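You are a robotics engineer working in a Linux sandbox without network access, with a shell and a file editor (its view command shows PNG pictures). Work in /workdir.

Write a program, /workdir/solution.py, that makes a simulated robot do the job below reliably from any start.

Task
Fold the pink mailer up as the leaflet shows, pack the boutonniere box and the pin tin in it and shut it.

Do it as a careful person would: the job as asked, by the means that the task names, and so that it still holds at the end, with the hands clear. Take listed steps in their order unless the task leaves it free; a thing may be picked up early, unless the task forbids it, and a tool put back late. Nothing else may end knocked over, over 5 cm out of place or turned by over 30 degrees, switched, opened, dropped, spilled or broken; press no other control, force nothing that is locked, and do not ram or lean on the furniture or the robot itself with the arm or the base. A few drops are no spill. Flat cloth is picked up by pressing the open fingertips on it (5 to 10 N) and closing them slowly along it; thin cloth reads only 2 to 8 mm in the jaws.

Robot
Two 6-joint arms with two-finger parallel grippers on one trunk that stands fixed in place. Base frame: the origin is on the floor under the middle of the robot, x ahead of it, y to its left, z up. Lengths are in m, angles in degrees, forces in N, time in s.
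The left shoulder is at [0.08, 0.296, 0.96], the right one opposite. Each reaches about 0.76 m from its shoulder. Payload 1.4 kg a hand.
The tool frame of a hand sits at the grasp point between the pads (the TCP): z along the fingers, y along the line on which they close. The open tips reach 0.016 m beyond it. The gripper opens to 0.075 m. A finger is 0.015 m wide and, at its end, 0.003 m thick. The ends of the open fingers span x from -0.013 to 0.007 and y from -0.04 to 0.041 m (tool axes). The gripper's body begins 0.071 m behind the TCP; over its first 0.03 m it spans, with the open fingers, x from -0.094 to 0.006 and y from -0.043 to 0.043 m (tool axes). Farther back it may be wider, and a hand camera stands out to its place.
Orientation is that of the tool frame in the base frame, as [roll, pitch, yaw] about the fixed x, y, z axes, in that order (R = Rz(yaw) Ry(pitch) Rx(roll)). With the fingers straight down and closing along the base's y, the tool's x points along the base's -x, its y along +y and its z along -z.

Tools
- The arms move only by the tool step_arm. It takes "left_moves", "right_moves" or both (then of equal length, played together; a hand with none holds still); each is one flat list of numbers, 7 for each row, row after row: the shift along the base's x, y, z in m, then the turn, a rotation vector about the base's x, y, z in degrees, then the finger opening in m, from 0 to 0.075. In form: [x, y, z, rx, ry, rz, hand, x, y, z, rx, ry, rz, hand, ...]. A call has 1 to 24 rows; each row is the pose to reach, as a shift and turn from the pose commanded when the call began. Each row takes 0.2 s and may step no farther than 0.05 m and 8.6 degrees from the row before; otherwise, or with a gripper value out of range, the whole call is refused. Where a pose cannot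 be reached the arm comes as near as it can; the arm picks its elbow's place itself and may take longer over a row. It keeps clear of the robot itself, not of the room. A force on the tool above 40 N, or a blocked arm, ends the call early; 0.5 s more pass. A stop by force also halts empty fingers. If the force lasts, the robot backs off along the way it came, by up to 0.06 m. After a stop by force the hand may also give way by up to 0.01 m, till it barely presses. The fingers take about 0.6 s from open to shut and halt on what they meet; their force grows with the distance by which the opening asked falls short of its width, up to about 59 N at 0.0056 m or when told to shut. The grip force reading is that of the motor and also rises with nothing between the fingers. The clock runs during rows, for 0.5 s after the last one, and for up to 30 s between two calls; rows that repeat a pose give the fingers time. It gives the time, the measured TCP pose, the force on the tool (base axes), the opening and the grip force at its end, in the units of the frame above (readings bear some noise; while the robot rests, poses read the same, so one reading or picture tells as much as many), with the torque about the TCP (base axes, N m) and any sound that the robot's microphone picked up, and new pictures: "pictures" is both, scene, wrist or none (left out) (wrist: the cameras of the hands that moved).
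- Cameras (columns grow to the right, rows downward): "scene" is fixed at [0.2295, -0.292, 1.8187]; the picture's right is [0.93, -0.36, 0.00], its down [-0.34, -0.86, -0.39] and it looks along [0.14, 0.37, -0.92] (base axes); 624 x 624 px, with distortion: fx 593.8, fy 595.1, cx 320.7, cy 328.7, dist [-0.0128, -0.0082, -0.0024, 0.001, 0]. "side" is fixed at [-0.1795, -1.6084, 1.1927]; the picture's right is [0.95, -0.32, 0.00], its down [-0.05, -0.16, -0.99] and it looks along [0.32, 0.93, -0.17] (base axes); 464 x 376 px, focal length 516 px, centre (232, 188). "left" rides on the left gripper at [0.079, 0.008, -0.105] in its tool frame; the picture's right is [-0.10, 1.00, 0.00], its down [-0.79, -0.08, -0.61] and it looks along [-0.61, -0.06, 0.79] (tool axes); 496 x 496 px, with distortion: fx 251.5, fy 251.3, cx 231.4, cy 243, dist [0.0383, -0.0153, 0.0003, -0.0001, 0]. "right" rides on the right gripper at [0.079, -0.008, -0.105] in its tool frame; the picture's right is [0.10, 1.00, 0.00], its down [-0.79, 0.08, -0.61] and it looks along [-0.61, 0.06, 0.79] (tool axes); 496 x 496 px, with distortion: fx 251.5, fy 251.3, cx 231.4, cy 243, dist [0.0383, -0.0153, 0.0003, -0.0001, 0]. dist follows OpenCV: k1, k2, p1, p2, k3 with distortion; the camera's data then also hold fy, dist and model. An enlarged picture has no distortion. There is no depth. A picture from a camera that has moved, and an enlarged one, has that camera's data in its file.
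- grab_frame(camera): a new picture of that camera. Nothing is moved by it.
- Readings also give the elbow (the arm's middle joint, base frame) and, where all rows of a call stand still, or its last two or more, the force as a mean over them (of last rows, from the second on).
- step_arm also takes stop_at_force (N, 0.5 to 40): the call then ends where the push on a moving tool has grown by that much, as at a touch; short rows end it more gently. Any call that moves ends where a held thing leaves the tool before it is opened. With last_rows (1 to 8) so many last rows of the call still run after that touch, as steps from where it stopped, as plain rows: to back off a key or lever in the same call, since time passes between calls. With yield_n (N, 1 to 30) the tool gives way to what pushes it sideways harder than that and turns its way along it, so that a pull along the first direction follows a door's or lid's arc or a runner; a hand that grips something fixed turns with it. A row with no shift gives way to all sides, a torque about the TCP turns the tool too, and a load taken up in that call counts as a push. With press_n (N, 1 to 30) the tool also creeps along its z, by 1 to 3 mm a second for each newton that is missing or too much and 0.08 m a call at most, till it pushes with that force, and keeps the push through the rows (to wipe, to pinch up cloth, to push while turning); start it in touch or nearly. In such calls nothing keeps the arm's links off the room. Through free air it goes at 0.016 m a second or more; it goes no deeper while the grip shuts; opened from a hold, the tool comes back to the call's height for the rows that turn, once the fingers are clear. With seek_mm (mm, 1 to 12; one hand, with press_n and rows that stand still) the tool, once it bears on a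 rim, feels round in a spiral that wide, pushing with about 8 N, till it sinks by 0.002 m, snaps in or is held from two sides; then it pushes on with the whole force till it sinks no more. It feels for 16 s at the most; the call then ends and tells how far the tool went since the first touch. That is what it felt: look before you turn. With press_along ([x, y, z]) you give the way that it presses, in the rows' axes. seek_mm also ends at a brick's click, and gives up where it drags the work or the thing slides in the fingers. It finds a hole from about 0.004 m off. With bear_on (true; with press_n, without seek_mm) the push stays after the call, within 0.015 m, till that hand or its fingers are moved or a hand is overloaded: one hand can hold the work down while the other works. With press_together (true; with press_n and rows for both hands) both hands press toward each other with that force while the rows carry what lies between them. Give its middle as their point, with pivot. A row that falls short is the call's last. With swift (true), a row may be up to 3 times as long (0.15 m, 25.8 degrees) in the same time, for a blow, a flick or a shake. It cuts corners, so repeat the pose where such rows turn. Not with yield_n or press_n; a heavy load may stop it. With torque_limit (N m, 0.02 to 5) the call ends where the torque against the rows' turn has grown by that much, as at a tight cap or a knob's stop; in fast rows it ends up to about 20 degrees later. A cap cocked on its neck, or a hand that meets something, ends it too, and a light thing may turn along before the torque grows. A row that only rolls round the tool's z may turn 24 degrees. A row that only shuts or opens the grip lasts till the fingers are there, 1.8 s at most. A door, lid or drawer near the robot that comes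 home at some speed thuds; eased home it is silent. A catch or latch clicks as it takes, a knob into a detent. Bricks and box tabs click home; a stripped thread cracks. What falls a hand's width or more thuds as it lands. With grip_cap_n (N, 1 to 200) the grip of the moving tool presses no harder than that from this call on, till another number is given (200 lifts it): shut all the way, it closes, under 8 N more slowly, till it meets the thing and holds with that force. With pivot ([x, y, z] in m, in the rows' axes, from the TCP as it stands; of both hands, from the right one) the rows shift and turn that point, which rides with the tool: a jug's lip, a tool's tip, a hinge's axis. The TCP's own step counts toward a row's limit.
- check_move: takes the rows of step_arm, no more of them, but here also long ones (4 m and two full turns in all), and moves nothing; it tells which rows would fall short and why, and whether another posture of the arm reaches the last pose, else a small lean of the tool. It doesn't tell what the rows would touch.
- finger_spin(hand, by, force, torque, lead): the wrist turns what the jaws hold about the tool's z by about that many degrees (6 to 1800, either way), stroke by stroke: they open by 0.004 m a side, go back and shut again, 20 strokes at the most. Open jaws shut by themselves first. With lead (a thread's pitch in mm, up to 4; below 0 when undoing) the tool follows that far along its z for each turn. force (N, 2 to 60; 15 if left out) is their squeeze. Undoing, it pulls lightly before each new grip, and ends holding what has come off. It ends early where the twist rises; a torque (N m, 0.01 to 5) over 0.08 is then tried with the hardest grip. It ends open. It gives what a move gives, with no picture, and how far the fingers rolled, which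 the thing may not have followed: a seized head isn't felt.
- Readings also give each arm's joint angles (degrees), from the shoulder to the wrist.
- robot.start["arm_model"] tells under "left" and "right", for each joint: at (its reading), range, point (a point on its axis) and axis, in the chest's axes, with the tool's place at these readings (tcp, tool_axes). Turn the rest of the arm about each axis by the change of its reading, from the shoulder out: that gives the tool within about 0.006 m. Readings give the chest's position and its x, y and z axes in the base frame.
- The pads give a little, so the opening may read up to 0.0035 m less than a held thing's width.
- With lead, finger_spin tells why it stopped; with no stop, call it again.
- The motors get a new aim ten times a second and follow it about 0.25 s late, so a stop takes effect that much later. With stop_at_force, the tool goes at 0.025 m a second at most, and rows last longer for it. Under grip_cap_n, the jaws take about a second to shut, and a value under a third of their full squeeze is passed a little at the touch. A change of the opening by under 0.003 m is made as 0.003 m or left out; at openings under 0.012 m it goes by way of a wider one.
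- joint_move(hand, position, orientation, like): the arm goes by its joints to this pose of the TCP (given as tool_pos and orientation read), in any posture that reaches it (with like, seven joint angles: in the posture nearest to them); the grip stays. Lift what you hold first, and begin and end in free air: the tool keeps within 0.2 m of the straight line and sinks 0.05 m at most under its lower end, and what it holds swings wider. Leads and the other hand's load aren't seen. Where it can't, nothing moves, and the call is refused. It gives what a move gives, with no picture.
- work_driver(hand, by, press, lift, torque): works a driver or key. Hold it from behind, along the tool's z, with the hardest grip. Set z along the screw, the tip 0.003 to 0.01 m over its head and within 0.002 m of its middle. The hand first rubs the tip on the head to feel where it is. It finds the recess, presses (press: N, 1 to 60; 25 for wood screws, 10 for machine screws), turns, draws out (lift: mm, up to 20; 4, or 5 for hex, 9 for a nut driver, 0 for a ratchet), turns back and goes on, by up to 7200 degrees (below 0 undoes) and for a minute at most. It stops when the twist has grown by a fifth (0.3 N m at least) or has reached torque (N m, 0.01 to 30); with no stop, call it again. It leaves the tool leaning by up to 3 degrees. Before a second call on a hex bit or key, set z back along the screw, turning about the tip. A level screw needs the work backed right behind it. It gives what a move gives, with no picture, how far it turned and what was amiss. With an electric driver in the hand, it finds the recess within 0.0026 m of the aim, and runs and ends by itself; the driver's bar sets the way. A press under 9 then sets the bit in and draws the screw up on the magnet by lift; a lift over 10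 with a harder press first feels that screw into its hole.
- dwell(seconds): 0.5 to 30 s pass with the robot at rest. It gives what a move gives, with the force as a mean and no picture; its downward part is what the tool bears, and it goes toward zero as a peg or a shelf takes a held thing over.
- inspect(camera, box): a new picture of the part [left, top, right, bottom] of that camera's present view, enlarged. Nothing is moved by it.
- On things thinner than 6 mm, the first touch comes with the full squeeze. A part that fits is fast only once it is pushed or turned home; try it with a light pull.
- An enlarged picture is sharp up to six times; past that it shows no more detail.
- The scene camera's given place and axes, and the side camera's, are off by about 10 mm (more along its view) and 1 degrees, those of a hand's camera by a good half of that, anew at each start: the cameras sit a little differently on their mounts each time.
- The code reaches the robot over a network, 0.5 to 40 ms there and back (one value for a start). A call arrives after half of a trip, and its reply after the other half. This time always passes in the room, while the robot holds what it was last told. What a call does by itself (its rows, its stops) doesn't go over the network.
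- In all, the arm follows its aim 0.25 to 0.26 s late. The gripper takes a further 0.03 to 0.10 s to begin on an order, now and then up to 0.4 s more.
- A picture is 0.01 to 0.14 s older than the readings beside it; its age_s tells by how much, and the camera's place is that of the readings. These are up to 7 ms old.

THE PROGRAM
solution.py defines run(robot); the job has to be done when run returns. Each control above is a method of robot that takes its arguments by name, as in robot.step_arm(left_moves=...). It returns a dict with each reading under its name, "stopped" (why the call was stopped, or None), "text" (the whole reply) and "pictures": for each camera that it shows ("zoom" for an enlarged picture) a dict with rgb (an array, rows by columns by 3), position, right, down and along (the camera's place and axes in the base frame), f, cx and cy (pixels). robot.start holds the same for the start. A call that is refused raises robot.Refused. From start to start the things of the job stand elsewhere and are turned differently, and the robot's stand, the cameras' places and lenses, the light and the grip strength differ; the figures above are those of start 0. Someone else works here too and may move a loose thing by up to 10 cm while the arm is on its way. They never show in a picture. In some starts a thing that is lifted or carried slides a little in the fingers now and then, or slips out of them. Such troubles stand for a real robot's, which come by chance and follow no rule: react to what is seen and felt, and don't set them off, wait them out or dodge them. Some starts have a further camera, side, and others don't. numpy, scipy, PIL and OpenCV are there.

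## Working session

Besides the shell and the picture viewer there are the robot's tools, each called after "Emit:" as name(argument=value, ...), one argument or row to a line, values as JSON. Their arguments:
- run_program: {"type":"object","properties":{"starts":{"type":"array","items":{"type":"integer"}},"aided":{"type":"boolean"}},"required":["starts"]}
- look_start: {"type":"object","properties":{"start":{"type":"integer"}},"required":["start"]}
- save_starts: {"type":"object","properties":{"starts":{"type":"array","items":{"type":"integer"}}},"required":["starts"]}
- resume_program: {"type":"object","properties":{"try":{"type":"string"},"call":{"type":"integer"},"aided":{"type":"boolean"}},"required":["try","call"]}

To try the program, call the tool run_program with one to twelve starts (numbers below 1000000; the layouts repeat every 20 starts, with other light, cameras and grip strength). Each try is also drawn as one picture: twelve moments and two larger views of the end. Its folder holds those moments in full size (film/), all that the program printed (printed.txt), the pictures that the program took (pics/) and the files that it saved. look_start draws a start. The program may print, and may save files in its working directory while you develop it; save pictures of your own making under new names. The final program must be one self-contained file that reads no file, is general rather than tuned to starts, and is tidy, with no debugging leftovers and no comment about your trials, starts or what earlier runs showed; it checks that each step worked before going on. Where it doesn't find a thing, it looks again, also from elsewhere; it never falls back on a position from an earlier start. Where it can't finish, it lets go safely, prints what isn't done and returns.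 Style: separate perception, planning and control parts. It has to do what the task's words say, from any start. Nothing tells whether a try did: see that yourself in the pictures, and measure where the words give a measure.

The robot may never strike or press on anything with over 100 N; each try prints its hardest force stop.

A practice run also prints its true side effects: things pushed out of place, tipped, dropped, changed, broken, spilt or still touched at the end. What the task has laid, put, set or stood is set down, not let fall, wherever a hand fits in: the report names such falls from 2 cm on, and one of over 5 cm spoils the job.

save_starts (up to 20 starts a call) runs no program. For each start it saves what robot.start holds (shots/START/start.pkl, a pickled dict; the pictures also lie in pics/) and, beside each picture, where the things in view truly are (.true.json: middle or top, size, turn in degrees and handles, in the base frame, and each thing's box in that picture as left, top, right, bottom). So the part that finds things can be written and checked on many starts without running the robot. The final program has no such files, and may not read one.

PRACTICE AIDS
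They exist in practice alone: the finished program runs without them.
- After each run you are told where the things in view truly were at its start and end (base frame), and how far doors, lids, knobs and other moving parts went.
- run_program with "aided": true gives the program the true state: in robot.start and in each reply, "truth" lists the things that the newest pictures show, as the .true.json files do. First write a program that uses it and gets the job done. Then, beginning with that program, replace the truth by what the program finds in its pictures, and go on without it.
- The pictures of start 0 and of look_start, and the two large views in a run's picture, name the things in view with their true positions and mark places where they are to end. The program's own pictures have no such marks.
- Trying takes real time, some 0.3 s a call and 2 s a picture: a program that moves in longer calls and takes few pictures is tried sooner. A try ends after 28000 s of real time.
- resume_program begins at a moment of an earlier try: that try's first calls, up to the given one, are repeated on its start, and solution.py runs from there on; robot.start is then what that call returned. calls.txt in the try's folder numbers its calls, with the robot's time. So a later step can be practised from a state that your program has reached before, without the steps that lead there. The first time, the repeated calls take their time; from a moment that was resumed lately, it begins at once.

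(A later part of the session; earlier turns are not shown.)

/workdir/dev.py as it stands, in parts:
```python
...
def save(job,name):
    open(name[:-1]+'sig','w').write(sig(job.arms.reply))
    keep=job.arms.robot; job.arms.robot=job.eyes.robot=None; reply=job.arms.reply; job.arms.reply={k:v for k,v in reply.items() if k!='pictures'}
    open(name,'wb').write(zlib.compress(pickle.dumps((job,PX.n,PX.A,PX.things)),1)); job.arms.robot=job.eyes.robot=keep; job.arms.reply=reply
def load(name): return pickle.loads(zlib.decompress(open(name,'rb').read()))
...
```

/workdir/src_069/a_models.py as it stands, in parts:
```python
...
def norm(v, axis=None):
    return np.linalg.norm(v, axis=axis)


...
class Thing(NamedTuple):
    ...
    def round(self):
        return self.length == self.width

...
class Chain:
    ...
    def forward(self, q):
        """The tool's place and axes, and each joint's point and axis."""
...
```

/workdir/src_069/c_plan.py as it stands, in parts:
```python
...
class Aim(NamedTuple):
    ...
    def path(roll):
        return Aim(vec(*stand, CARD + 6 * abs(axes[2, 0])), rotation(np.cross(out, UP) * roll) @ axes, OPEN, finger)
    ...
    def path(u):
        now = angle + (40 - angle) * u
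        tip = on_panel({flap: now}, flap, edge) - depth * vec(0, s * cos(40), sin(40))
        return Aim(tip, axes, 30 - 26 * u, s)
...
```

```bash
cd /workdir && sed -n 341,670p src/b_percept.py; cat dev.py; cat wrap.py; cat mock.py; cat lg.sh l2.sh ed.py
```

```text
        """The expected edges in a view and their Jacobian."""
        G, frames = self.place(view, x), self.frames(x)
        points, uv, normals, band, panel = self.outline.edges(frames, view, panels)
        pull = view.pull(points, normals)
        J = -np.hstack([pull, np.cross(points - view.position, pull)]) @ G
        J[:, :2] += pull[:, :2]
        J[:, 2] += np.radians(np.cross(points - [x[0], x[1], 0], pull)[:, 2])
        for i, (hinge, (R, t)) in enumerate(zip(HINGES, frames[1:])):
            lever = np.cross(points - R @ PIVOT[hinge] - t, pull) @ (R @ AXIS[hinge])
            J[:, 3 + i] += np.radians(lever) * self.outline.moved_by[panel, i]
        return uv, normals, band, J, norm(pull, 1)

    def see(self, view, loaded=False, panels=None):
        """Fit the card's edges in a view. Returns the share of the expected edges that was
        found; a fit that finds too few is dropped."""
        if view.hand:
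            self._renew_local(view, loaded, 0.0 if loaded else 0.9 * self._nearness(view.hand, view.arm[0]))
        information, x, P = np.linalg.inv(self.P), self.x.copy(), self.P
        share, widest = 0.0, None
        for step in range(8):
            uv, normals, band, J, scale = self._model(view, x, panels)
            if len(uv) < 12:
                share = 0.0
                break
            doubt = np.sqrt(np.einsum("ni,ij,nj->n", J, self.P, J)).clip(0, 20)
            reach = np.maximum(2.6 * doubt * 0.6 ** step, 2.5 + 0.6 * scale)
            widest = reach.max() / (2.5 + 0.6 * scale.max())
            offsets, found = find_steps(view, uv, normals, band, reach)
            noise, dx = np.hypot(0.35, 0.3 * scale), np.zeros(len(x))
            for tighten in (1, 0.6, 0.35, 0.2):
                tolerance = np.maximum(reach * tighten * 0.6, 1.3 * noise)
                weight = found / (1 + ((offsets - J @ dx) / tolerance) ** 2) ** 2
                weight /= 8 * np.maximum(noise, tolerance / 3) ** 2
                P = np.linalg.inv(information + J.T @ (J * weight[:, None]))
                dx = P @ (J.T @ (weight * offsets) - information @ (x - self.x))
            x += dx
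            good = found & (np.abs(offsets - J @ dx) < 2.5 * noise)
            free = sample(view.robot, uv + normals * (band[:, None] + 4)) < 0.5
            share = good.sum() / max((free | good).sum(), 20)
            if widest <= 1 and np.abs(J @ dx).max() < 1.5:
                break
        if share > 0.4:
            self.x, self.P = x, (P + P.T) / 2
        self.place(view)
        if loaded:
            self._renew_local(view, False, 0.0)
        return share

    def _support(self, views, x, names):
        """How strongly the views show the named panels where the state x puts them."""
        frames, panels, support = self.frames(x), [NAMES.index(k) for k in names], 0.0
        faces = np.vstack([self.faces[i] @ frames[i][0].T + frames[i][1] for i in panels])
        for view in views:
            points, uv, normals, band, _ = self.outline.edges(frames, view, panels)
            if len(uv):
                reach = 1.5 + 2.2 * norm(view.pull(points, normals), 1)
                offsets, found = find_steps(view, uv, normals, band, reach)
                free = sample(view.robot, uv + normals * (band[:, None] + 4)) < 0.5
                support += (found * (1 - 0.6 * (offsets / reach) ** 2)).sum() - 0.3 * (free & ~found).sum()
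            uv = view.project(faces)
            uv = uv[view.holds(uv)]
            if len(uv):
                support -= 1.5 * (sample(view.pink, uv) + sample(view.robot, uv) < 0.35).sum()
        return support

    def update(self, views, doubtful):
        """Take in views of the mailer. Each doubtful hinge is first tried at all the angles
        that it may have, so that the fit starts near the right one. Returns the views' shares."""
        if doubtful:
            trial = self.clone()
            firm = [i for i, k in enumerate(NAMES) if not set(lineage(k)) & set(doubtful)]
            for view in views:
                trial.see(view, panels=firm)
            for view in views:
                trial.place(view)
            for hinge in sorted(doubtful, key=HINGES.index):
                index, (low, high) = 3 + HINGES.index(hinge), doubtful[hinge]
                names = [k for k in NAMES if [h for h in lineage(k) if h in doubtful][-1:] == [hinge]]
                angles, scores = np.arange(low, high + 1, 2.0), []
                for trial.x[index] in angles:
                    surprise = abs(trial.x[index] - self.x[index]) / self.spread(hinge)
                    scores.append(trial._support(views, trial.x, names) - 1.5 * min(surprise, 4))
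                trial.x[index] = angles[np.argmax(scores)]
                self.expect(hinge, trial.x[index], 3)
        return [self.see(view) for view in views]

    def see_fingertips(self, views):
        """Tie a hand's camera to its fingers, from views with the jaws open."""
        hand, errors = views[0].hand, []
        for view in views:
            self.place(view)
            tool, axes = self.true_tool(hand, *view.arm)
            tips = tool + np.array([(6, s * (view.width / 2 + 1.2), TIP) for s in (-1, 1)]) @ axes.T
            expected = view.project(tips)
            found = [find_fingertip(view, uv) for uv in expected]
            errors.append([np.full(2, np.nan) if f is None else f - e for f, e in zip(found, expected)])
        errors = np.array(errors).reshape(len(views), 4)
        if np.isnan(errors).all(0).any():
            return False
        tips = tips.repeat(2, 0)
        pull = view.pull(tips, np.tile(np.eye(2), (2, 1)))
        J = np.zeros((4, len(self.x)))
        J[:, self.ARM[hand]:self.ARM[hand] + 6] = -np.hstack(
            [pull @ axes, np.radians(np.cross(tips - view.position, pull)) @ axes])
        gain = self.P @ J.T @ np.linalg.inv(J @ self.P @ J.T + 0.35 ** 2 * np.eye(4))
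        self.x, self.P = self.x + gain @ np.nanmedian(errors, 0), self.P - gain @ J @ self.P
        return True

    def search(self, view, turns):
        """Find the mailer anywhere on the table by its silhouette, at the headings given.
        Returns its pose and how much of the silhouette is pink."""
        self.place(view)
        cell, half = 4.0, 85
        xs, ys = np.arange(-200, 1100, cell), np.arange(-650, 800, cell)
        evidence = view.from_above(view.pink - view.wood, xs, ys)
        best = (-np.inf, None)
        for heading in turns:
            x = self.x.copy()
            x[2] = heading
            shape = np.zeros((2 * half + 1, 2 * half + 1), np.float32)
            for (R, t), panel in zip(self.frames(x), PANELS.values()):
                corners = view.cast(np.array([(*c, CARD) for c in panel[3]]) @ R.T + t)
                cells = ((corners - x[:2]) / cell + half)[:, ::-1]
                cv2.fillConvexPoly(shape, np.round(cells * 16).astype(np.int32), 1.0, shift=4)
            _, score, _, (j, i) = cv2.minMaxLoc(cv2.matchTemplate(evidence, shape, cv2.TM_CCORR))
            if score / shape.sum() > best[0]:
                best = (score / shape.sum(), vec(xs[i + half], ys[j + half], heading))
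        return best[1], best[0]


def find_thing(view, thing, middle, span, floor=0.0):
    """Look for the box or the tin within span of a place, on the table or on the mailer's floor.
    Returns its x, y and yaw, or None."""
    cell, half = 2.0, 17 if thing.round else 33
    xs, ys = (np.arange(c - r - half * cell, c + r + half * cell, cell) for c, r in zip(middle, span))
    white, warm, light, ground = (
        view.from_above(image, xs, ys, TABLE + floor + thing.height)
        for image in (view.white, view.warm, view.light, view.pink if floor else view.wood))
    grid, best = np.moveaxis(np.mgrid[-half:half + 1, -half:half + 1], 0, -1) * cell, (0.0, None)

    def mean(image, mask):
        return cv2.matchTemplate(image, (mask / mask.sum()).astype(np.float32), cv2.TM_CCORR)

    def likeness(image, pattern):
        return cv2.matchTemplate(image, pattern.astype(np.float32), cv2.TM_CCOEFF_NORMED).clip(0, 1)

    for yaw in [0] if thing.round else range(-90, 90, 6):
        if thing.round:
            out = norm(grid, 2) - thing.width / 2
            match = likeness(warm, out > 0) * likeness(light, np.interp(out, [-5, -2, 2], [0, 1.3, 0.8]))
            match = np.sqrt(match) * (1 - mean(warm.clip(0, 1), out < -4))
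        else:
            out = (np.abs(grid @ rz(yaw)[:2, :2]) - [thing.length / 2, thing.width / 2]).max(2)
            match = mean(white, out < -2) - mean(white, (out > 3) & (out < 12))
        match *= 0.3 + 0.7 * mean(ground, (out > 6) & (out < 16))
        _, score, _, (j, i) = cv2.minMaxLoc(match)
        if score > best[0]:
            best = (score, vec(xs[i + half], ys[j + half], yaw))
    need = 0.4 if view.hand or floor else 0.48 if thing.round else 0.6
    return fit_thing(view, thing, best[1], floor) if best[0] > need else None


def fit_thing(view, thing, pose, floor):
    """Refine a thing's place on the steps in brightness at its edges."""
    if thing.round:
        (outer, out), inner = thing.rim(), thing.rim(-3.5)[0]
        points, ways = np.vstack([outer, inner]) + thing.height * UP, np.vstack([out, -out])
    else:
        rim, out = thing.rim()
        seen = ((to_local(pose, view.position) - rim) * out).sum(1) > 60
        points, ways = np.vstack([rim + thing.height * UP, rim[seen]]), np.vstack([out, out[seen]])
    for step in (3.0, 1.5, 0.5):
        tries = [pose + step * vec(i, j, k) for i in range(-3, 4) for j in range(-3, 4)
                 for k in ([0] if thing.round else (-1, 0, 1))]
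        sides = [view.project(np.vstack([to_world(p, points + ways * d + floor * UP) for p in tries]))
                 for d in (-1 - step / 2, 1 + step / 2)]
        bright, dim = (sample(view.blue, uv) for uv in sides)
        pose = tries[(bright - dim).clip(-0.2, 0.8).reshape(len(tries), -1).sum(1).argmax()]
    return pose


class Room:
    """A map of the table from the scene camera. Wherever a ray ends on bare wood, it is free."""

    CELL, LOW, HIGH = 4.0, vec(0, -560), vec(960, 720)
    TALLEST, FLOWER_HEADS, LEAFLET_SLOPE = 165.0, 135.0, 0.52

    def __init__(self, view, covers):
        """covers: convex sets of points for what lies on the table and is known already."""
        self.view = view
        self.xs, self.ys = (np.arange(low, high, self.CELL) for low, high in zip(self.LOW, self.HIGH))
        bare = cv2.morphologyEx(self.bare_at(TABLE, covers), cv2.MORPH_OPEN, np.ones((3, 3), np.uint8))
        rack = np.zeros_like(bare)
        for low, high in self.flowers(covers):
            self.paint(rack, view.cast(np.array([(x, y, z) for x in (low[0], high[0]) for y in (low[1], high[1])
                                                 for z in (TABLE, TABLE + self.FLOWER_HEADS)])))
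        rack = cv2.morphologyEx(rack, cv2.MORPH_CLOSE, np.ones((13, 13), np.uint8)) > 0
        _, labels, stats, _ = cv2.connectedComponentsWithStats(bare)
        self.bare = labels == 1 + stats[1:, cv2.CC_STAT_AREA].argmax()
        self.right = np.median(self.ys[self.bare[self.bare.sum(1) > 100].argmax(1)])
        self.front = np.median(self.xs[self.bare[:, self.bare.sum(0) > 60].argmax(0)])
        beyond = (self.xs[:, None] < self.front + 20) | (self.ys[None] < self.right + 20)
        self.bare &= ~rack
        self.distance = self.distances(self.bare | beyond & ~rack)

    def bare_at(self, z, covers):
        """The cells of a level plane through which bare wood or a known thing is seen."""
        bare = (self.view.from_above(self.view.bare, self.xs, self.ys, z) > 0.3).astype(np.uint8)
        for points in covers:
            self.paint(bare, self.view.cast(points, z), 10)
        return cv2.morphologyEx(bare, cv2.MORPH_CLOSE, np.ones((3, 3), np.uint8))

    def flowers(self, covers):
        """The rack looks like the table, but its flowers tell where it is: a square for each head."""
        z = TABLE + self.FLOWER_HEADS
        seen = self.view.from_above(np.ones_like(self.view.bare), self.xs, self.ys, z) > 0.9
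        blobs = cv2.connectedComponentsWithStats((seen & (self.bare_at(z, covers) == 0)).astype(np.uint8))[2]
        for column, row, wide, high, area in blobs[1:]:
            size = self.CELL * vec(high, wide)
            middle = self.LOW + self.CELL * vec(row - 0.5, column - 0.5) + size / 2
            if middle[1] > 320 and 20 < area < 400:
                yield middle - np.maximum(size / 2 + 3, 28), middle + np.maximum(size / 2 + 3, 28)

    def distances(self, free):
        """Signed distance of each cell from what is not free."""
        inside, outside_ = (cv2.distanceTransform(m.astype(np.uint8), cv2.DIST_L2, 5) for m in (free, ~free))
        return (inside - outside_) * self.CELL

    def paint(self, grid, points, grow=0.0):
        cells = np.round((points[:, :2] - self.LOW) / self.CELL).astype(np.int32)[:, ::-1]
        hull = cv2.convexHull(np.ascontiguousarray(cells))
        cv2.fillConvexPoly(grid, hull, 1)
        cv2.polylines(grid, [hull], True, 1, max(1, int(2 * grow / self.CELL)))

    def read(self, grid, points):
        cells = np.round((points[..., :2] - self.LOW) / self.CELL).astype(int).clip(0, np.array(grid.shape) - 1)
        return grid[cells[..., 0], cells[..., 1]]

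    def clearance(self, points):
        """How far points stay from the rack, the flowers, the leaflet and all that is unseen."""
        seen = self.read(self.distance, self.view.cast(points))
        lean = np.where(points[:, 0] > 540, self.LEAFLET_SLOPE, 0) * (points[:, 2] - TABLE)
        below = self.read(self.distance, points - np.outer(lean, [1, 0, 0]))
        above = np.where(points[:, 1] > 330, points[:, 2] - TABLE - self.TALLEST, -np.inf)
        return np.maximum(np.maximum(seen, below), above)


class Mishap(Exception):
    """Something went otherwise than planned; the robot can back off, look and try again."""


class Lost(Mishap):
    """The pictures do not fit the belief."""


class Eyes:
    """Takes pictures and hands them to the belief."""

    def __init__(self, robot, belief):
        self.robot, self.belief, self.fixed = robot, belief, set()
        self.lenses = {name: View(name, robot.start["pictures"][name], robot.start) for name in ("scene", *SIDE)}

    def whole(self, camera, reply):
        """A new picture; reply holds the latest readings."""
        view = View(camera, self.robot.grab_frame(camera=camera)["pictures"][camera], reply)
        self.belief.place(view)
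        return view

    def close(self, camera, points, reply):
        """A picture that is enlarged round some points, as far as that gains anything."""
        lens = self.lenses[camera].carried(reply)
        self.belief.place(lens)
        uv, size = lens.project(points).clip(0, lens.size), lens.size.min()
        half = max(np.ptp(uv, axis=0).max() * 0.55 + 14, size / 10)
        if half > 0.4 * size:
            return self.whole(camera, reply)
        u, v = ((uv.min(0) + uv.max(0)) / 2).clip(half, lens.size - half)
< truncated lines 278-305 >
...)
            return rival

        def merit(rival):
            shares = [rival.clone().see(view) for view in views]
            return (shares[0] + np.mean(shares)) / 2 + 0.05 * (rival is self.belief)

        def widened(hinges):
            low, high = ({k: pick(prior.angles[k] + reach, *ranges.get(k, [prior.angles[k]])) for k in hinges}
                         for pick, reach in ((min, -44), (max, 30)))
            return {k: (low[k], min(high[k], 130)) for k in hinges}

        moved, doubted = prior.clone(), {*loose, *ranges}
        for turns in (np.arange(-45, 46, 5), np.arange(-6, 7, 2)):
            moved.expect_pose(moved.search(views[0], moved.pose[2] + turns)[0], 10, 4)
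        prior.loosen(5, 3)
        walls = doubted & {"B", "L", "F", "lO", "rO"}
        best = max(self.belief, fitted(prior, widened(walls)), fitted(moved, ranges), fitted(moved, widened(walls)),
                   key=merit)
        best = max(best, fitted(best, widened(doubted - walls - {"lT", "rT"})), key=merit)
        if merit(best) < 0.45:
            self.belief.adopt(prior)
            raise Lost("the mailer is not where it should be")
        self.belief.adopt(best)
"""dev harness: logs belief against truth, keeps checkpoints and looks"""
import sys,os,re,pickle,time,glob,traceback,inspect as insp,zlib
sys.path.insert(0,'/workdir/src'); sys.path.insert(0,'/workdir')
import numpy as np, cv2
import e_job as E
from e_job import *
from lib import short
np.set_printoptions(suppress=True,linewidth=200,precision=1)
LOG=None
def log(*a):
    LOG.write(f"[{PX.n} t{PX.t:.0f}] "+' '.join(str(x) for x in a)+'\n'); LOG.flush()
def where(skip=2):
    return '>'.join([f.function for f in insp.stack()[skip:] if f.filename.endswith('e_job.py') and f.function not in('do','<lambda>','achieve','bend','look','glance')][::-1][-3:])
class Proxy:
    def __init__(s,robot,n=0): s.r=robot; s.start=robot.start; s.Refused=robot.Refused; s.n=n; s.t=robot.start.get('t',0); s.T={}; s.A={}; s.shots=[]; s.things={}; s.pose=None
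    def __getattr__(s,k):
        if k.startswith('__'): raise AttributeError(k)
        f=getattr(s.r,k)
        def g(**a):
            s.n+=1
            try: r=f(**a)
            except s.Refused as e:
                log('REFUSED',k,str(e)[:200],where()); raise
            s.t=r.get('t',s.t)
            if k=='check_move':
                if 'fall short' in r['text']: log('check',r['text'][:150].replace('\n',' / '))
                return r
            odd=[l for l in r['text'].split('\n') if re.search('stopped in|can: row|heard',l)]
            if odd or r.get('stopped'):
                msg=re.sub(r'.*as far as the arm can: row \d+ |short by','',' / '.join(odd))[-110:]; key=(re.sub(r'[\d.]+','',msg),where())
                if key!=s.__dict__.get('key') or s.n>s.kn+2 or r.get('stopped'): log('NOTE',str(r.get('stopped') or '')[:100],msg,where())
                s.key,s.kn=key,s.n
            if r.get('pictures') and 'truth' in r: s.track(r['truth'])
            if r.get('pictures'): s.shots.append((k,a.get('camera'),r))
            return r
        return g
    def track(s,truth):
        T={short(t['name'].replace('pink mailer ','')).replace('lid','L').replace('pink mailer','base'):t for t in truth}
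        for k,v in T.items():
            if 'now' in v and k in PANELS: s.A[k]=v['now']
            if k in(BOX.name,TIN.name): s.things[k]=vec(v['centre'][0]*1000,v['centre'][1]*1000,v['yaw'],v['centre'][2]*1000-730)
        s.T=T
        def cen(k):
            P=np.array(PANELS[k][3]); c=(P.min(0)+P.max(0))/2
            return {'lW':(176.5,101),'rW':(176.5,-101),'lI':(0,192),'rI':(0,-192)}.get(k,(np.sign(c[0])*87.7,np.sign(c[1])*110) if k[-1]=='E' else c)
        ks=[k for k in T if k in PANELS and all(c in T for c in lineage(k))]
        if len(ks)<3:
            if 'base' in T: s.pose=vec(*np.array(T['base']['centre'][:2])*1000,wrap(T['base']['yaw']+90))
            return
        A=np.array([on_panel(s.A,k,[*cen(k),1.5])[:2] for k in ks]); B=np.array([T[k]['centre'][:2] for k in ks])*1000
        a=A-A.mean(0); b=B-B.mean(0); th=np.degrees(np.arctan2((a[:,0]*b[:,1]-a[:,1]*b[:,0]).sum(),(a*b).sum()))
        s.pose=vec(*(B.mean(0)-rz(th)[:2,:2]@A.mean(0)),th)
def pack(r):
    r={k:v for k,v in r.items() if k not in('text',)}
    r['pictures']={k:{**p,'rgb':cv2.imencode('.png',p['rgb'])[1]} for k,p in r['pictures'].items()}; return r
def unpack(r):
    return {**r,'pictures':{k:{**p,'rgb':cv2.imdecode(p['rgb'],1)} for k,p in r['pictures'].items()}}
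def report(b):
    A=b.angles; s=' '.join(f"{k}={A[k]:.0f}"+(f"({PX.A[k]:.0f}{'' if k in PX.T else '?'}{'!' if abs(PX.A[k]-A[k])>6 else ''})" if k in PX.A and abs(PX.A[k]-A[k])>1.5 else '') for k in HINGES if abs(A[k])>2.5 or abs(PX.A.get(k,0))>2.5)
    return f"{b.pose} d{b.pose-PX.pose if PX.pose is not None else ''} {s}"
PEEK=''; UPGRADE=None
def peek(hand):
    seen=set()
    for c in ('scene',hand): PX.r.Refused; PX.grab_frame(camera=c); seen|=set(PX.T)
    return ' '.join(f"{k}={PX.A[k]:.0f}" for k in HINGES if k in seen and abs(PX.A.get(k,0))>3)
def patch():
    look0=Eyes.look; upd0=Belief.update; shares=[]
    def update(s,v,d):
        r=upd0(s,v,d); shares.append(np.round(np.array(r)*100).astype(int).tolist()); return r
    Belief.update=update
    def look(s,reply,cameras,shift,doubts):
        b=s.belief; pre=(b.x.copy(),b.P.copy(),dict(b.seen_at),set(s.fixed)); PX.shots=[]; shares.clear(); t=time.process_time()
        v=look0(s,reply,cameras,shift,doubts); t=time.process_time()-t
        log('look',where(),''.join(c[0] for c in cameras),*shares,report(b),f'cpu{t:.1f}')
        pickle.dump(dict(pre=pre,post=(b.x.copy(),b.P.copy()),reply={k:x for k,x in reply.items() if k!='pictures'},cameras=cameras,shift=shift,doubts=doubts,shots=[(k,c,pack(r)) for k,c,r in PX.shots],A=dict(PX.A),seen=set(PX.T),pose=PX.pose,where=where()),open(f'looks/{PX.n:04d}.pkl','wb'))
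        return v
    Eyes.look=look
    touch0=Arms.touch
    def touch(s,hand,aim):
        r=touch0(s,hand,aim); log('touch',where(),hand[0],aim.tip,'tip',s.tip(hand,aim.finger),'F',s.reply[hand+'_wrist_force']); return r
    Arms.touch=touch
    jaws0=Arms.jaws
    def jaws(s,hand,width,cap=200):
        r=jaws0(s,hand,width,cap); log('jaws',where(),hand[0],width,cap,f'-> {r:.1f}',peek(hand) if PEEK and re.search(PEEK,where()) and width<10 else ''); return r
    Arms.jaws=jaws
    fol0=Arms.follow
    def follow(s,hand,path,stations,**k):
        stations=list(stations); r=fol0(s,hand,path,stations,**k); a=path(stations[-1]); log('follow',where(),hand[0],'aim',a.tip,'tip',s.tip(hand,a.finger),'lead',r,'F',s.reply[hand+'_wrist_force']); return r
    Arms.follow=follow
    ft0=E.find_thing
    def find(view,thing,middle,span,floor=0.0):
        r=ft0(view,thing,middle,span,floor); log('find',where(),thing.name[:3],view.hand,r,'true',PX.things.get(thing.name)); return r
    E.find_thing=find
    bo0=Hands.back_off
    def back_off(s,*h):
        log('BACK OFF',h,where(),str(sys.exc_info()[1])[:100]); return bo0(s,*h)
    Hands.back_off=back_off
def sig(r): return ' '.join(f'{x:.2f}' for x in [r['t'],*r['left_joint angles'],*r['right_joint angles']])
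def save(job,name):
    open(name[:-1]+'sig','w').write(sig(job.arms.reply))
    keep=job.arms.robot; job.arms.robot=job.eyes.robot=None; reply=job.arms.reply; job.arms.reply={k:v for k,v in reply.items() if k!='pictures'}
    open(name,'wb').write(zlib.compress(pickle.dumps((job,PX.n,PX.A,PX.things)),1)); job.arms.robot=job.eyes.robot=keep; job.arms.reply=reply
def load(name): return pickle.loads(zlib.decompress(open(name,'rb').read()))
def run(robot,upto=99,resume=None,extra=None):
    """resume: (try folder, step index)"""
    global LOG,PX
    LOG=open('log.txt','w'); os.makedirs('looks',exist_ok=True); PX=Proxy(robot); patch(); first=0
    if robot.start.get('t',0)>0 and not resume:
        nums=lambda t:np.array(re.findall(r'-?[\d.]+',t),float); key=nums(sig(robot.start))
        f=min(sorted(glob.glob('/workdir/runs/*/ck*.sig')),key=lambda f:np.abs(nums(open(f).read())-key).sum()); resume=(os.path.basename(os.path.dirname(f)),int(re.findall(r'ck(\d+)',f)[-1]))
        print('resumed',resume)
    if resume:
        job,PX.n,PX.A,PX.things=load(f'/workdir/runs/{resume[0]}/ck{resume[1]}.z'); first=resume[1]; job.arms.robot=job.eyes.robot=PX
        if UPGRADE: UPGRADE(job)
    else: job=Job(PX)
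    if extra: return extra(job)
    for i,(name,step) in list(enumerate(job.steps()))[first:]:
        if i>first or not resume: save(job,f'ck{i}.z')
        log('=====',i,name)
        if i>upto: break
        try: job.do(step)
        except (Unfinished,robot.Refused) as why:
            log('UNFINISHED',why); print('UNFINISHED',name,why); return
        except Exception:
            log('CRASH',traceback.format_exc()); print('CRASH',name,traceback.format_exc()[-400:]); return
    log('END'); print('ok',report(job.belief))
import sys
sys.path.insert(0,'/workdir')
import dev
def run(robot):
    dev.run(robot)
"""offline dry run: readings follow commands, perception believes what is expected"""
import sys; sys.path.insert(0,'/workdir')
import dev; from dev import *
import clear
from scipy.spatial.transform import Rotation as Rot
OWN=[k for k in NAMES for _ in CARD_POINTS[k]]
class Refused(Exception): pass
class Mock:
    Refused=Refused
    def __init__(s,job):
        s.job=job; s.t=0; s.n=0; s.cmd={h:list(job.arms.sent[h]) for h in SIDE}; s.q={h:read_arm(job.arms.reply,h)[0] for h in SIDE}; s.w={h:75. for h in SIDE}; s.worst={}; s.bad=0
    def reply(s):
        r={'text':'','stopped':None,'t':s.t}
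        for h in SIDE:
            p,R,w=s.cmd[h]; q=np.insert(s.q[h],2,0)
            r|={h+'_tool_pos':p/1000,h+'_orientation':Rot.from_matrix(R).as_euler('xyz',degrees=True),h+'_joint angles':q,h+'_width':s.w[h]/1000,h+'_wrist_force':[0,0,0]}
        return r
    def note(s,k,v,lim,x=''):
        if v<lim:
            w=where(); d=s.worst.setdefault(w,{}); h=RIGHT if k[0]=='r' else LEFT; b=s.job.belief; p,R=b.true_tool(h,s.q[h],*s.cmd[h][:2])
            d[k]=min(d.get(k,(99,)),(round(v),tuple(to_local(b.pose,p+R[:,2]*16).round().astype(int).tolist()),x))
    def step_arm(s,**a):
        s.n+=1; rows={h:np.array(a[h+'_moves']).reshape(-1,7) for h in SIDE if h+'_moves' in a}; c0={h:list(s.cmd[h]) for h in SIDE}; n=len(next(iter(rows.values()))); assert 1<=n<=24 and all(len(r)==n for r in rows.values())
        b=s.job.belief; w=where(); s.t+=.5+.2*n
        for i in range(n):
            for h,r in rows.items():
                p=c0[h][0]+r[i,:3]*1000; R=rotation(r[i,3:6])@c0[h][1]
                assert norm(p-s.cmd[h][0])<50 and norm(rotvec(R@s.cmd[h][1].T))<8.6,('long row',w)
                ch=b.chains[h]; s.q[h],e=min(ch.inverse(p,R,s.q[h]),ch.inverse(p,R),key=lambda t:t[1]) if s.bad else ch.inverse(p,R,s.q[h]); s.bad=max(0,s.bad-1)+20*(e>2); s.cmd[h]=[p,R,r[i,6]*1000]
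                if e>2: s.note(h[0]+'IK',-e,0)
                m=np.minimum(s.q[h]-ch.limits[:,0],ch.limits[:,1]-s.q[h]); s.note(h[0]+'jt',m.min(),3,f'j{m.argmin()}={s.q[h][m.argmin()]:.0f}')
                floor=3 if re.search('drag|front_gripped|crease_tuck|latch',w) else 47 if re.search('pick|park|pack|set_down',w) else 68 if 'prise' in w else 0
                s.w[h]=max(s.cmd[h][2],floor if s.cmd[h][2]<floor else 0)
            T={h:b.true_tool(h,s.q[h],*s.cmd[h][:2]) for h in SIDE}; H={h:(T[h][0]+T[h][1][:,2]*16,T[h][1],s.w[h]) for h in SIDE}
            if norm(H[LEFT][0]-H[RIGHT][0])<300: s.note('hands',clear.handgap(H[LEFT],H[RIGHT]),38)
            for h in rows:
                pts=H[h][0]+hand_points(s.w[h])@H[h][1].T
                s.note(h[0]+'board',clear.board(H[h][0]-[0,0,730],H[h][1],s.w[h],0),5); s.note(h[0]+'room',s.job.planner.room.clearance(pts).min(),8)
                if not re.search('pick|pack|park|set_down|draw',w) and s.stage<9:
                    for t,pl in s.job.places.items(): s.note(h[0]+t.name[:3],clear.sdf((thing_points(t,pl)-H[h][0])@H[h][1],s.w[h]).min(),8)
                if n>1 and re.search('withdraw|approach|pick|pack|park',w.split('>')[-1]):
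                    g=clear.sdf((card_points(b.pose,b.angles)-H[h][0])@H[h][1],s.w[h]); s.note(h[0]+'card',g.min(),8,OWN[g.argmin()])
        r=s.reply()
        if 'latch' in w: r['heard']='click'
        return r
    def dwell(s,seconds): s.t+=seconds; return s.reply()
    def check_move(s,**a): return {'text':'ok'}
def look(s,reply,cameras,shift,doubts):
    M.looks+=len(cameras)
    for k,(a,_,_) in doubts.items(): s.belief.expect(k,a,1)
    return [None]
sl0=Job.drag
def drag(s,sl): print('  drag',sl[:4],sl.goal); sl0(s,sl)
Job.drag=drag
Eyes.look=look; Eyes.whole=lambda s,c,r:None; Belief.see=lambda s,v:1
E.find_thing=lambda v,t,*a:M.job.places[t]
d0=Job.draw_in
def draw(s,t): d0(s,t); print('  draw',t.name); s.places[t][:2]-=[55,10]
Job.draw_in=draw
def touch(s,h,aim): s.move(h,[aim]); return aim
Arms.touch=touch
for d in sys.argv[2:]:
    job=load(d+'/ck1.z')[0]; M=Mock(job); M.looks=0; job.arms.robot=job.eyes.robot=M; print('#',d,job.belief.pose,job.planner.home,*job.places.values())
    for i,(name,step) in list(enumerate(job.steps()))[1:int(sys.argv[1])+1]:
        t=time.time(); M.worst={}; M.stage=i
        try: job.do(step)
        except Unfinished as e: print('UNFINISHED',e); break
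        if i==1: print(' ',job.first,job.belief.pose,*job.places.values(),f'cpu{time.time()-t:.0f}')
        for k,v in M.worst.items():
          if not(len(v)==1 and (re.search('push_front|front_wall>act',k) and 'hands' in v or min(v.values())[0]>=5)): print('  ',i,k,' '.join(f'{a}:{b}' for a,b in v.items()))
    print('  t',round(M.t),'calls',M.n,'pics',M.looks)
#!/bin/bash
# lg.sh RUN_DIR [grep-pattern]: compact log
grep -E "${2:-.}" /workdir/runs/$1/log.txt | sed -E 's/ +/ /g; s/\[ /[/g; s/ \]/]/g; s/ cpu.*//; s/^\[([0-9]+) t[0-9]+\]/\1/; s/([0-9])\.[0-9]*([] ,])/\1\2/g; s/, /,/g' | cut -c1-${3:-170}
#!/bin/bash
# l2.sh RUN from to [extra grep -v]
./lg.sh $1 . 230 | awk -v a=$2 -v b=$3 '$1>=a && $1<=b' | grep -vE "200 ->${4:+|$4}" | sed -E 's/(lFE|lBE|rFE|rBE)=-?[0-9]+(\([-0-9?]+\))?( |$)//g; s/; the commanded pose.*//; s/\(the readings are from[^)]*\)?//g' | cut -c1-170
"""usage: from ed import rep"""
import glob
def rep(old,new,n=1):
    hits=[(p,open(p).read()) for p in sorted(glob.glob('/workdir/src/*.py'))]; hits=[(p,s) for p,s in hits if old in s]
    c=sum(s.count(old) for _,s in hits); assert c==n or (n==0 and c>0),(c,old[:70])
    for p,s in hits: open(p,'w').write(s.replace(old,new))
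def cut(a,b,new):
    """replace from the start of a up to (not including) b"""
    hits=[(p,open(p).read()) for p in sorted(glob.glob('/workdir/src/*.py'))]; hits=[(p,s) for p,s in hits if a in s]
    assert len(hits)==1 and hits[0][1].count(a)==1,(len(hits),a); p,s=hits[0]; i=s.index(a); j=s.index(b,i+len(a)) if b else len(s); open(p,'w').write(s[:i]+new+s[j:])
```

```bash
cd /workdir && sed -n 615,648p src/b_percept.py; ls runs | tail -15; cat dv.py | head -40; nproc; free -g | head -2
```

```text
        if half > 0.4 * size:
            return self.whole(camera, reply)
        u, v = ((uv.min(0) + uv.max(0)) / 2).clip(half, lens.size - half)
        box = [int(u - half), int(v - half), int(u + half), int(v + half)]
        view = View(camera, self.robot.inspect(camera=camera, box=box)["pictures"]["zoom"], reply)
        self.belief.place(view)
        return view

    def look(self, reply, cameras, shift, doubts):
        """Bring the belief up to date. shift: how far the mailer may have slid; doubts: for
        hinges that were worked, the angle expected and the lowest and highest possible.
        Returns the views."""
        belief, angles = self.belief, self.belief.angles
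        loose = [k for k in HINGES if k not in self.fixed and any(abs(angles[j]) > 4 for j in lineage(k))]
        belief.loosen(shift, shift / 2, **dict.fromkeys(loose, 0.5 + min(shift, 2) / 2))
        for hinge, (angle, low, high) in doubts.items():
            belief.expect(hinge, angle, (high - low) / 8)
        ranges, prior = {k: doubt[1:] for k, doubt in doubts.items()}, belief.clone()
        views = [self.close(camera, card_points(belief.pose, belief.angles), reply) for camera in cameras]
        if belief.update(views, ranges)[0] < (0.3 if views[0].hand else 0.75):
            self.rethink(prior, [self.whole("scene", reply), *(view for view in views if view.hand)], ranges, loose)
        for view in views:
            belief.place(view)
        return views

    def rethink(self, prior, views, ranges, loose):
        """The pictures fit badly. Seek the mailer afresh, and try its hinges over wider ranges:
        first those of the walls and the lid, then those of the flaps."""
        def fitted(start, doubtful):
            rival = start.clone()
            rival.update(views, doubtful)
            return rival

        def merit(rival):
065_start3
066_start3
067_start3
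068_start3
069_start3
070_start0
070_start1
070_start12
070_start14
070_start17
070_start4
070_start5
070_start6
070_start7
070_start8
"""dev helpers"""
import sys,pickle,time,glob,json; sys.path.insert(0,'/workdir/src'); sys.path.insert(0,'/workdir')
from b_percept import *
from PIL import Image
np.set_printoptions(suppress=True,linewidth=170,precision=2)
def overlay(b,v,S=1.5):
    uv,n,band,J,sc=b._model(v,b.x); im=cv2.resize(v.rgb.astype(np.uint8),None,fx=S,fy=S,interpolation=cv2.INTER_CUBIC)
    if len(uv):
        off,ok=find_steps(v,uv,n,band,2.5+.6*sc); good=ok&(np.abs(off)<2.5*np.hypot(.35,.3*sc)); rob=sample(v.robot,uv+n*(band[:,None]+4))>.5
        for p,g,r in zip(uv,good,rob): cv2.circle(im,tuple(int(round(a)) for a in (p+.5)*S-.5),1,(0,255,0) if g else (0,128,255) if r else (255,255,0),-1)
    return im
def grid(ims,cols,size,f='/workdir/v/a.png'):
    ims=[cv2.resize(i,(size,size),interpolation=cv2.INTER_AREA) for i in ims]; ims+=[ims[0]*0]*(-len(ims)%cols)
    Image.fromarray(np.vstack([np.hstack(ims[i:i+cols]) for i in range(0,len(ims),cols)])).save(f)
def replay(run,n,step=None):
    import dev
    d=pickle.load(open(f'/workdir/runs/{run}/looks/{n:04d}.pkl','rb')); job=dev.load(sorted(glob.glob(f'/workdir/runs/{run}/ck*.z'))[-1])[0]; b=job.belief
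    b.x,b.P,b.seen_at,job.eyes.fixed=d['pre']; V=[]
    for k,c,r in d['shots']:
        r=dev.unpack(r); V.append(View(c,r['pictures'].get('zoom') or r['pictures'][c],d['reply']))
    return d,job,b,V
def truth_belief(b,d):
    t=b.clone(); t.x[:3]=d['pose']
    for k,a in d['A'].items(): t.x[3+HINGES.index(k)]=a
    return t
def relook(run,n,doubts=None):
    """run Eyes.look again on the stored pictures"""
    import dev,time
    d,job,b,V=replay(run,n); e=job.eyes; e.belief=b
    e.close=lambda c,p,r:next(v for v in V if (v.hand or 'scene')==c); e.whole=lambda c,r:[v for v in V if (v.hand or 'scene')==c][-1]
    t=time.process_time(); e.look(d['reply'],d['cameras'],d['shift'],d['doubts'] if doubts is None else doubts); t=time.process_time()-t
    dev.PX=type('P',(),dict(A=d['A'],T=d['seen'],pose=d['pose'])); print(n,[round(b.clone().see(v),2) for v in V],dev.report(b),f'{t:.1f}s'); return d,job,b,V
2
               total        used        free      shared  buff/cache   available
Mem:               3           0           3           0           0           3
```

```bash
cd /workdir && ./l2.sh 070_start5 820 900; ls runs/070_start5; ls runs/070_start5/pics | tail -20
```

```text
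826 look pack s [95] [416 -4 -0] d[9 11 0] F=89 B=90 L=6 lO=90 lT=80 lI=99 lW=-3 rO=90 rT=80 rI=99
826 ===== 10 pack the pin tin
827 check left hand would fall short: row 1,2 (row 1: joint 6 at its end (1 is at the shoulder); short by 0 m and 146 degrees; another posture of the arm
832 find pack>pick pin left None true [287 394 136 9]
835 find pack>pick>locate pin None [291 401 0] true [287 394 136 9]
836 check left hand would fall short: row 1,2 (row 1: joint 6 at its end (1 is at the shoulder); short by 0 m and 147 degrees; another posture of the arm
841 find pack>pick pin left None true [287 394 136 9]
844 find pack>pick>locate pin None [291 401 0] true [287 394 136 9]
845 check left hand would fall short: row 1,2 (row 1: joint 6 at its end (1 is at the shoulder); short by 0 m and 147 degrees; another posture of the arm
850 find pack>pick pin left None true [287 394 136 9]
853 find pack>pick>locate pin None [291 401 0] true [287 394 136 9]
854 check left hand would fall short: row 1,2 (row 1: joint 6 at its end (1 is at the shoulder); short by 0 m and 147 degrees; another posture of the arm
859 find pack>pick pin left None true [287 394 136 9]
862 find pack>pick>locate pin None [291 401 0] true [287 394 136 9]
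863 check left hand would fall short: row 1,2 (row 1: joint 6 at its end (1 is at the shoulder); short by 0 m and 147 degrees; another posture of the arm 
868 find pack>pick pin left None true [287 394 136 9]
871 find pack>pick>locate pin None [291 401 0] true [287 394 136 9]
871 UNFINISHED the pin tin could not be picked up
calls.txt
ck0.sig
ck0.z
ck1.sig
ck1.z
ck10.sig
ck10.z
ck2.sig
ck2.z
ck3.sig
ck3.z
ck4.sig
ck4.z
ck5.sig
ck5.z
ck6.sig
ck6.z
ck7.sig
ck7.z
ck8.sig
ck8.z
ck9.sig
ck9.z
film
film.png
log.txt
looks
pics
printed.txt
solution.py
889_left.json
889_left.png
892_scene.json
892_scene.png
898_left.json
898_left.png
901_scene.json
901_scene.png
907_left.json
907_left.png
910_scene.json
910_scene.png
916_left.json
916_left.png
919_scene.json
919_scene.png
925_left.json
925_left.png
928_scene.json
928_scene.png
```

```bash
cd /workdir && python3 -c "
from PIL import Image
a=Image.open('runs/070_start5/pics/889_left.png'); b=Image.open('runs/070_start5/pics/892_scene.png').resize((496,496))
c=Image.new('RGB',(992,496)); c.paste(a,(0,0)); c.paste(b,(496,0)); c.save('v/a.png')"; grep -n "check" runs/070_start5/log.txt | head -3; sed -n 880,893p runs/070_start5/calls.txt | cut -c1-400
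```

```text
120:[639 t965] look first_side>side_wall>check_crease sr [93, 84] [413.7  -7.   -1.1] d[ 9.2 10.9  0.8] F=85 B=86 L=10 lFE=93 lBE=94(92) lI=16(19?) lW=27 rFE=92(88) rBE=90 rO=40 rT=44 rI=26(28) cpu0.7
121:[641 t965] look first_side>side_wall>check_crease sr [94, 83] [413.7  -7.   -1.1] d[ 9.2 10.9  0.8] F=85 B=86 L=10 lFE=93 lBE=94(92) lI=16(19?) lW=27 rFE=91(88) rBE=90 rO=39 rT=48(42) rI=22(28) cpu0.2
130:[681 t1012] look first_side>side_wall>check_roll sr [94, 70] [413.5  -7.7  -1.7] d[ 9.5 10.9  0.8] F=88 B=88 L=10 lFE=93 lBE=95(92) lI=16(19?) lW=27 rFE=91(90) rBE=90 rO=90 rT=80 rI=99 cpu0.4
```

View /workdir/v/a.png

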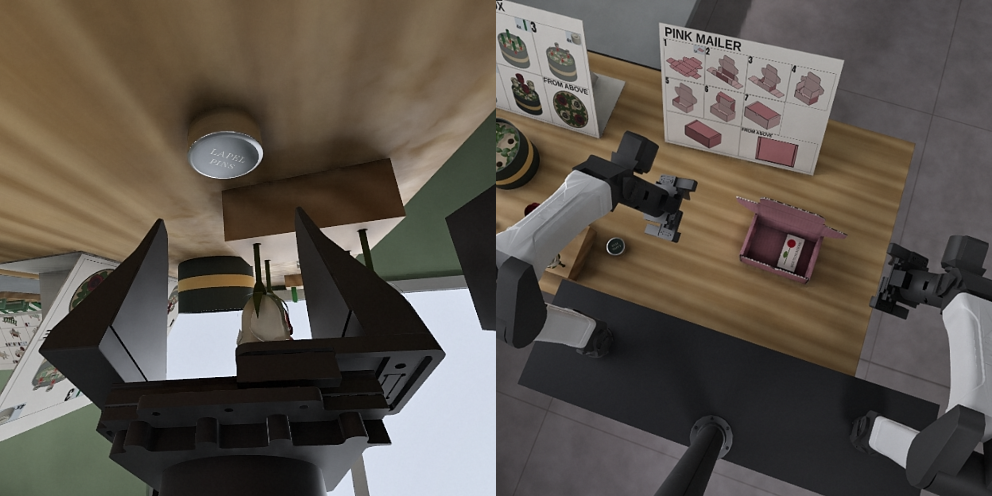

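```bash
cd /workdir && cat > t_reach.py <<'E'
import sys; sys.path.insert(0,'/workdir')
from dev import *
job=load('runs/070_start1/ck1.z')[0]; ch=job.belief.chains[LEFT]
print(ch.limits.T); print(ch.points, ch.axes.round(2))
for a in (0,10,14,16,18,20,22,24,28,32,36,40,50,60):
    q=ch.rest.copy(); q[2]=a; P,A=ch.forward(q)[2:]; d=P[3]-P[1]; d-=A[1]*(d@A[1]); print(a,round(norm(d),1),end='; ')
E
python3 t_reach.py; echo; grep -h "NOTE" runs/070_start{1,12}/log.txt | cut -c1-200 | head -20
```

```text
[[-148.  -88.    2.  -88.    2. -118.]
 [ 173.  118.  175.   88.  178.  118.]]
[[  60.   300.   919.1]
 [  79.3  294.6  960. ]
 [ 135.9  279.  1217.4]
 [ 376.6  212.3 1182.3]
 [ 415.   201.7 1108.4]
 [ 377.1  212.4 1073. ]] [[ 0.   0.  -1. ]
 [ 0.3  1.   0. ]
 [ 0.3  1.   0. ]
 [ 0.3  1.   0. ]
 [ 1.  -0.3  0. ]
 [-0.  -0.   1. ]]
0 512.5; 10 516.0; 14 516.2; 16 516.1; 18 515.9; 20 515.5; 22 514.9; 24 514.2; 28 512.3; 32 509.7; 36 506.5; 40 502.8; 50 490.6; 60 474.8; 
[115 t165] NOTE  (row 9: the arm can't take that pose from this posture;  0.006 m and 4.0 degrees) lift>scoop>approach
[122 t170] NOTE  (row 1: the arm can't take that pose from this posture;  0.008 m and 5.0 degrees) lift_lid>back_off
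[130 t182] NOTE  (row 10: the arm can't take that pose from this posture;  0.01 m and 8.0 degrees) lift>scoop>approach
[137 t187] NOTE  (row 1: the arm can't take that pose from this posture;  0.006 m and 4.0 degrees) lift_lid>back_off
[147 t199] NOTE  (row 9: the arm can't take that pose from this posture;  0.012 m and 8.0 degrees) lift>scoop>approach
[154 t204] NOTE  (row 1: the arm can't take that pose from this posture;  0.008 m and 5.0 degrees) lift_lid>back_off
[56 t87] NOTE  (row 13: the arm is stretched;  0.004 m and 0.0 degrees) position>park
[59 t89] NOTE  (row 1: the arm is stretched;  0.007 m and 0.0 degrees) position>park>set_down
[81 t105] NOTE  (row 1: the arm is stretched;  0.012 m and 1.0 degrees) back_off
[191 t259] NOTE stopped in row 11 (right hand): the force on the tool passed its limit at 40 N (the readings are fro ol passed its limit at 40 N (the readings are from after the stop); the commanded p
[198 t274] NOTE  (row 9: the arm can't take that pose from this posture;  0.003 m and 2.0 degrees) lift>scoop>approach
[205 t279] NOTE  (row 1: the arm can't take that pose from this posture;  0.009 m and 6.0 degrees) lift_lid>back_off
[213 t290] NOTE  (row 8: the arm can't take that pose from this posture;  0.005 m and 3.0 degrees) lift>scoop>approach
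[220 t295] NOTE  (row 1: the arm can't take that pose from this posture;  0.01 m and 6.0 degrees) lift_lid>back_off
```

```bash
cd /workdir && ./l2.sh 070_start1 1 200 | head -50; grep -h -o "stretched.*" -r runs/070_start1/calls.txt | head -3; sed -n 100,102p runs/070_start1/calls.txt | cut -c1-300
```

```text
3 look survey s [98] [420 35 36] d[8 8 -0]
11 find survey bou None [644 -191 79] true [647 -196 -101 12]
11 find survey pin None [505 418 0] true [509 418 -42 9]
14 look survey slr [99,97,99] [409 29 37] d[-2 2 0]
14 ===== 1 slide the mailer before the robot
22 look park>pick>draw_in s [99] [409 29 37] d[-2 2 0]
23 find pick>draw_in>locate bou None [586 -201 79] true [589 -207 -101 12]
27 find position>park>pick bou right [586 -201 79] true [589 -207 -101 12]
31 jaws position>park>pick r 30 15 -> 45 
42 look prise>act>approach l [99] [409 30 37] d[-2 3 0]
50 touch position>prise>act l [187 63 6] tip [186 65 7] F [-3,0,5]
59 look position>prise sl [99,92] [409 30 37] d[-3 3 0] lW=16
62 look prise>act>approach l [99] [409 30 37] d[-3 2 0] lW=15
72 touch position>prise>act l [187 63 6] tip [187 65 6] F [-5,-1,10]
81 look position>prise sl [100,91] [410 31 37] d[-3 3 0] lW=27
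85 look drag>scoop>approach l [95] [410 31 37] d[-3 2 0] lW=27
92 jaws position>drag>scoop l 0 25 -> 2 
94 look position>drag s [99] [372 -15 0] d[-2 4 0] lW=39
100 look position>drag slr [99,99,99] [371 -17 0] d[-3 3 0] lW=27
101 find position bou None [550 -232 0] true [552 -240 179 12]
101 find position pin None None true [509 418 -42 9]
101 ===== 2 lift the lid
104 look lift_lid>holding>approach r [93] [370 -16 0] d[-3 4 0] lW=27
113 touch lift_lid>holding r [-18 -18 5] tip [-17 -18 4] F [-3,-0,10]
115 NOTE (row 9: the arm can't take that pose from this posture; 0 m and 4 degrees) lift>scoop>approach
121 BACK OFF ('left',) lift_lid short
122 NOTE (row 1: the arm can't take that pose from this posture; 0 m and 5 degrees) lift_lid>back_off
129 look lift_lid sl [100,94] [371 -17 0] d[-3 3 0] lW=27
130 NOTE (row 10: the arm can't take that pose from this posture; 0 m and 8 degrees) lift>scoop>approach
136 BACK OFF ('left',) lift_lid short
137 NOTE (row 1: the arm can't take that pose from this posture; 0 m and 4 degrees) lift_lid>back_off
146 look lift_lid sl [99,95] [371 -17 0] d[-3 3 0] lW=27
147 NOTE (row 9: the arm can't take that pose from this posture; 0 m and 8 degrees) lift>scoop>approach
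153 BACK OFF ('left',) lift_lid short
154 NOTE (row 1: the arm can't take that pose from this posture; 0 m and 5 degrees) lift_lid>back_off
161 look lift_lid sl [100,97] [371 -17 0] d[-3 3 0] lW=27
161 UNFINISHED the lid does not stay ajar
100 147.5 s inspect
101 147.9 s grab_frame
102 152.7 s step_arm
```

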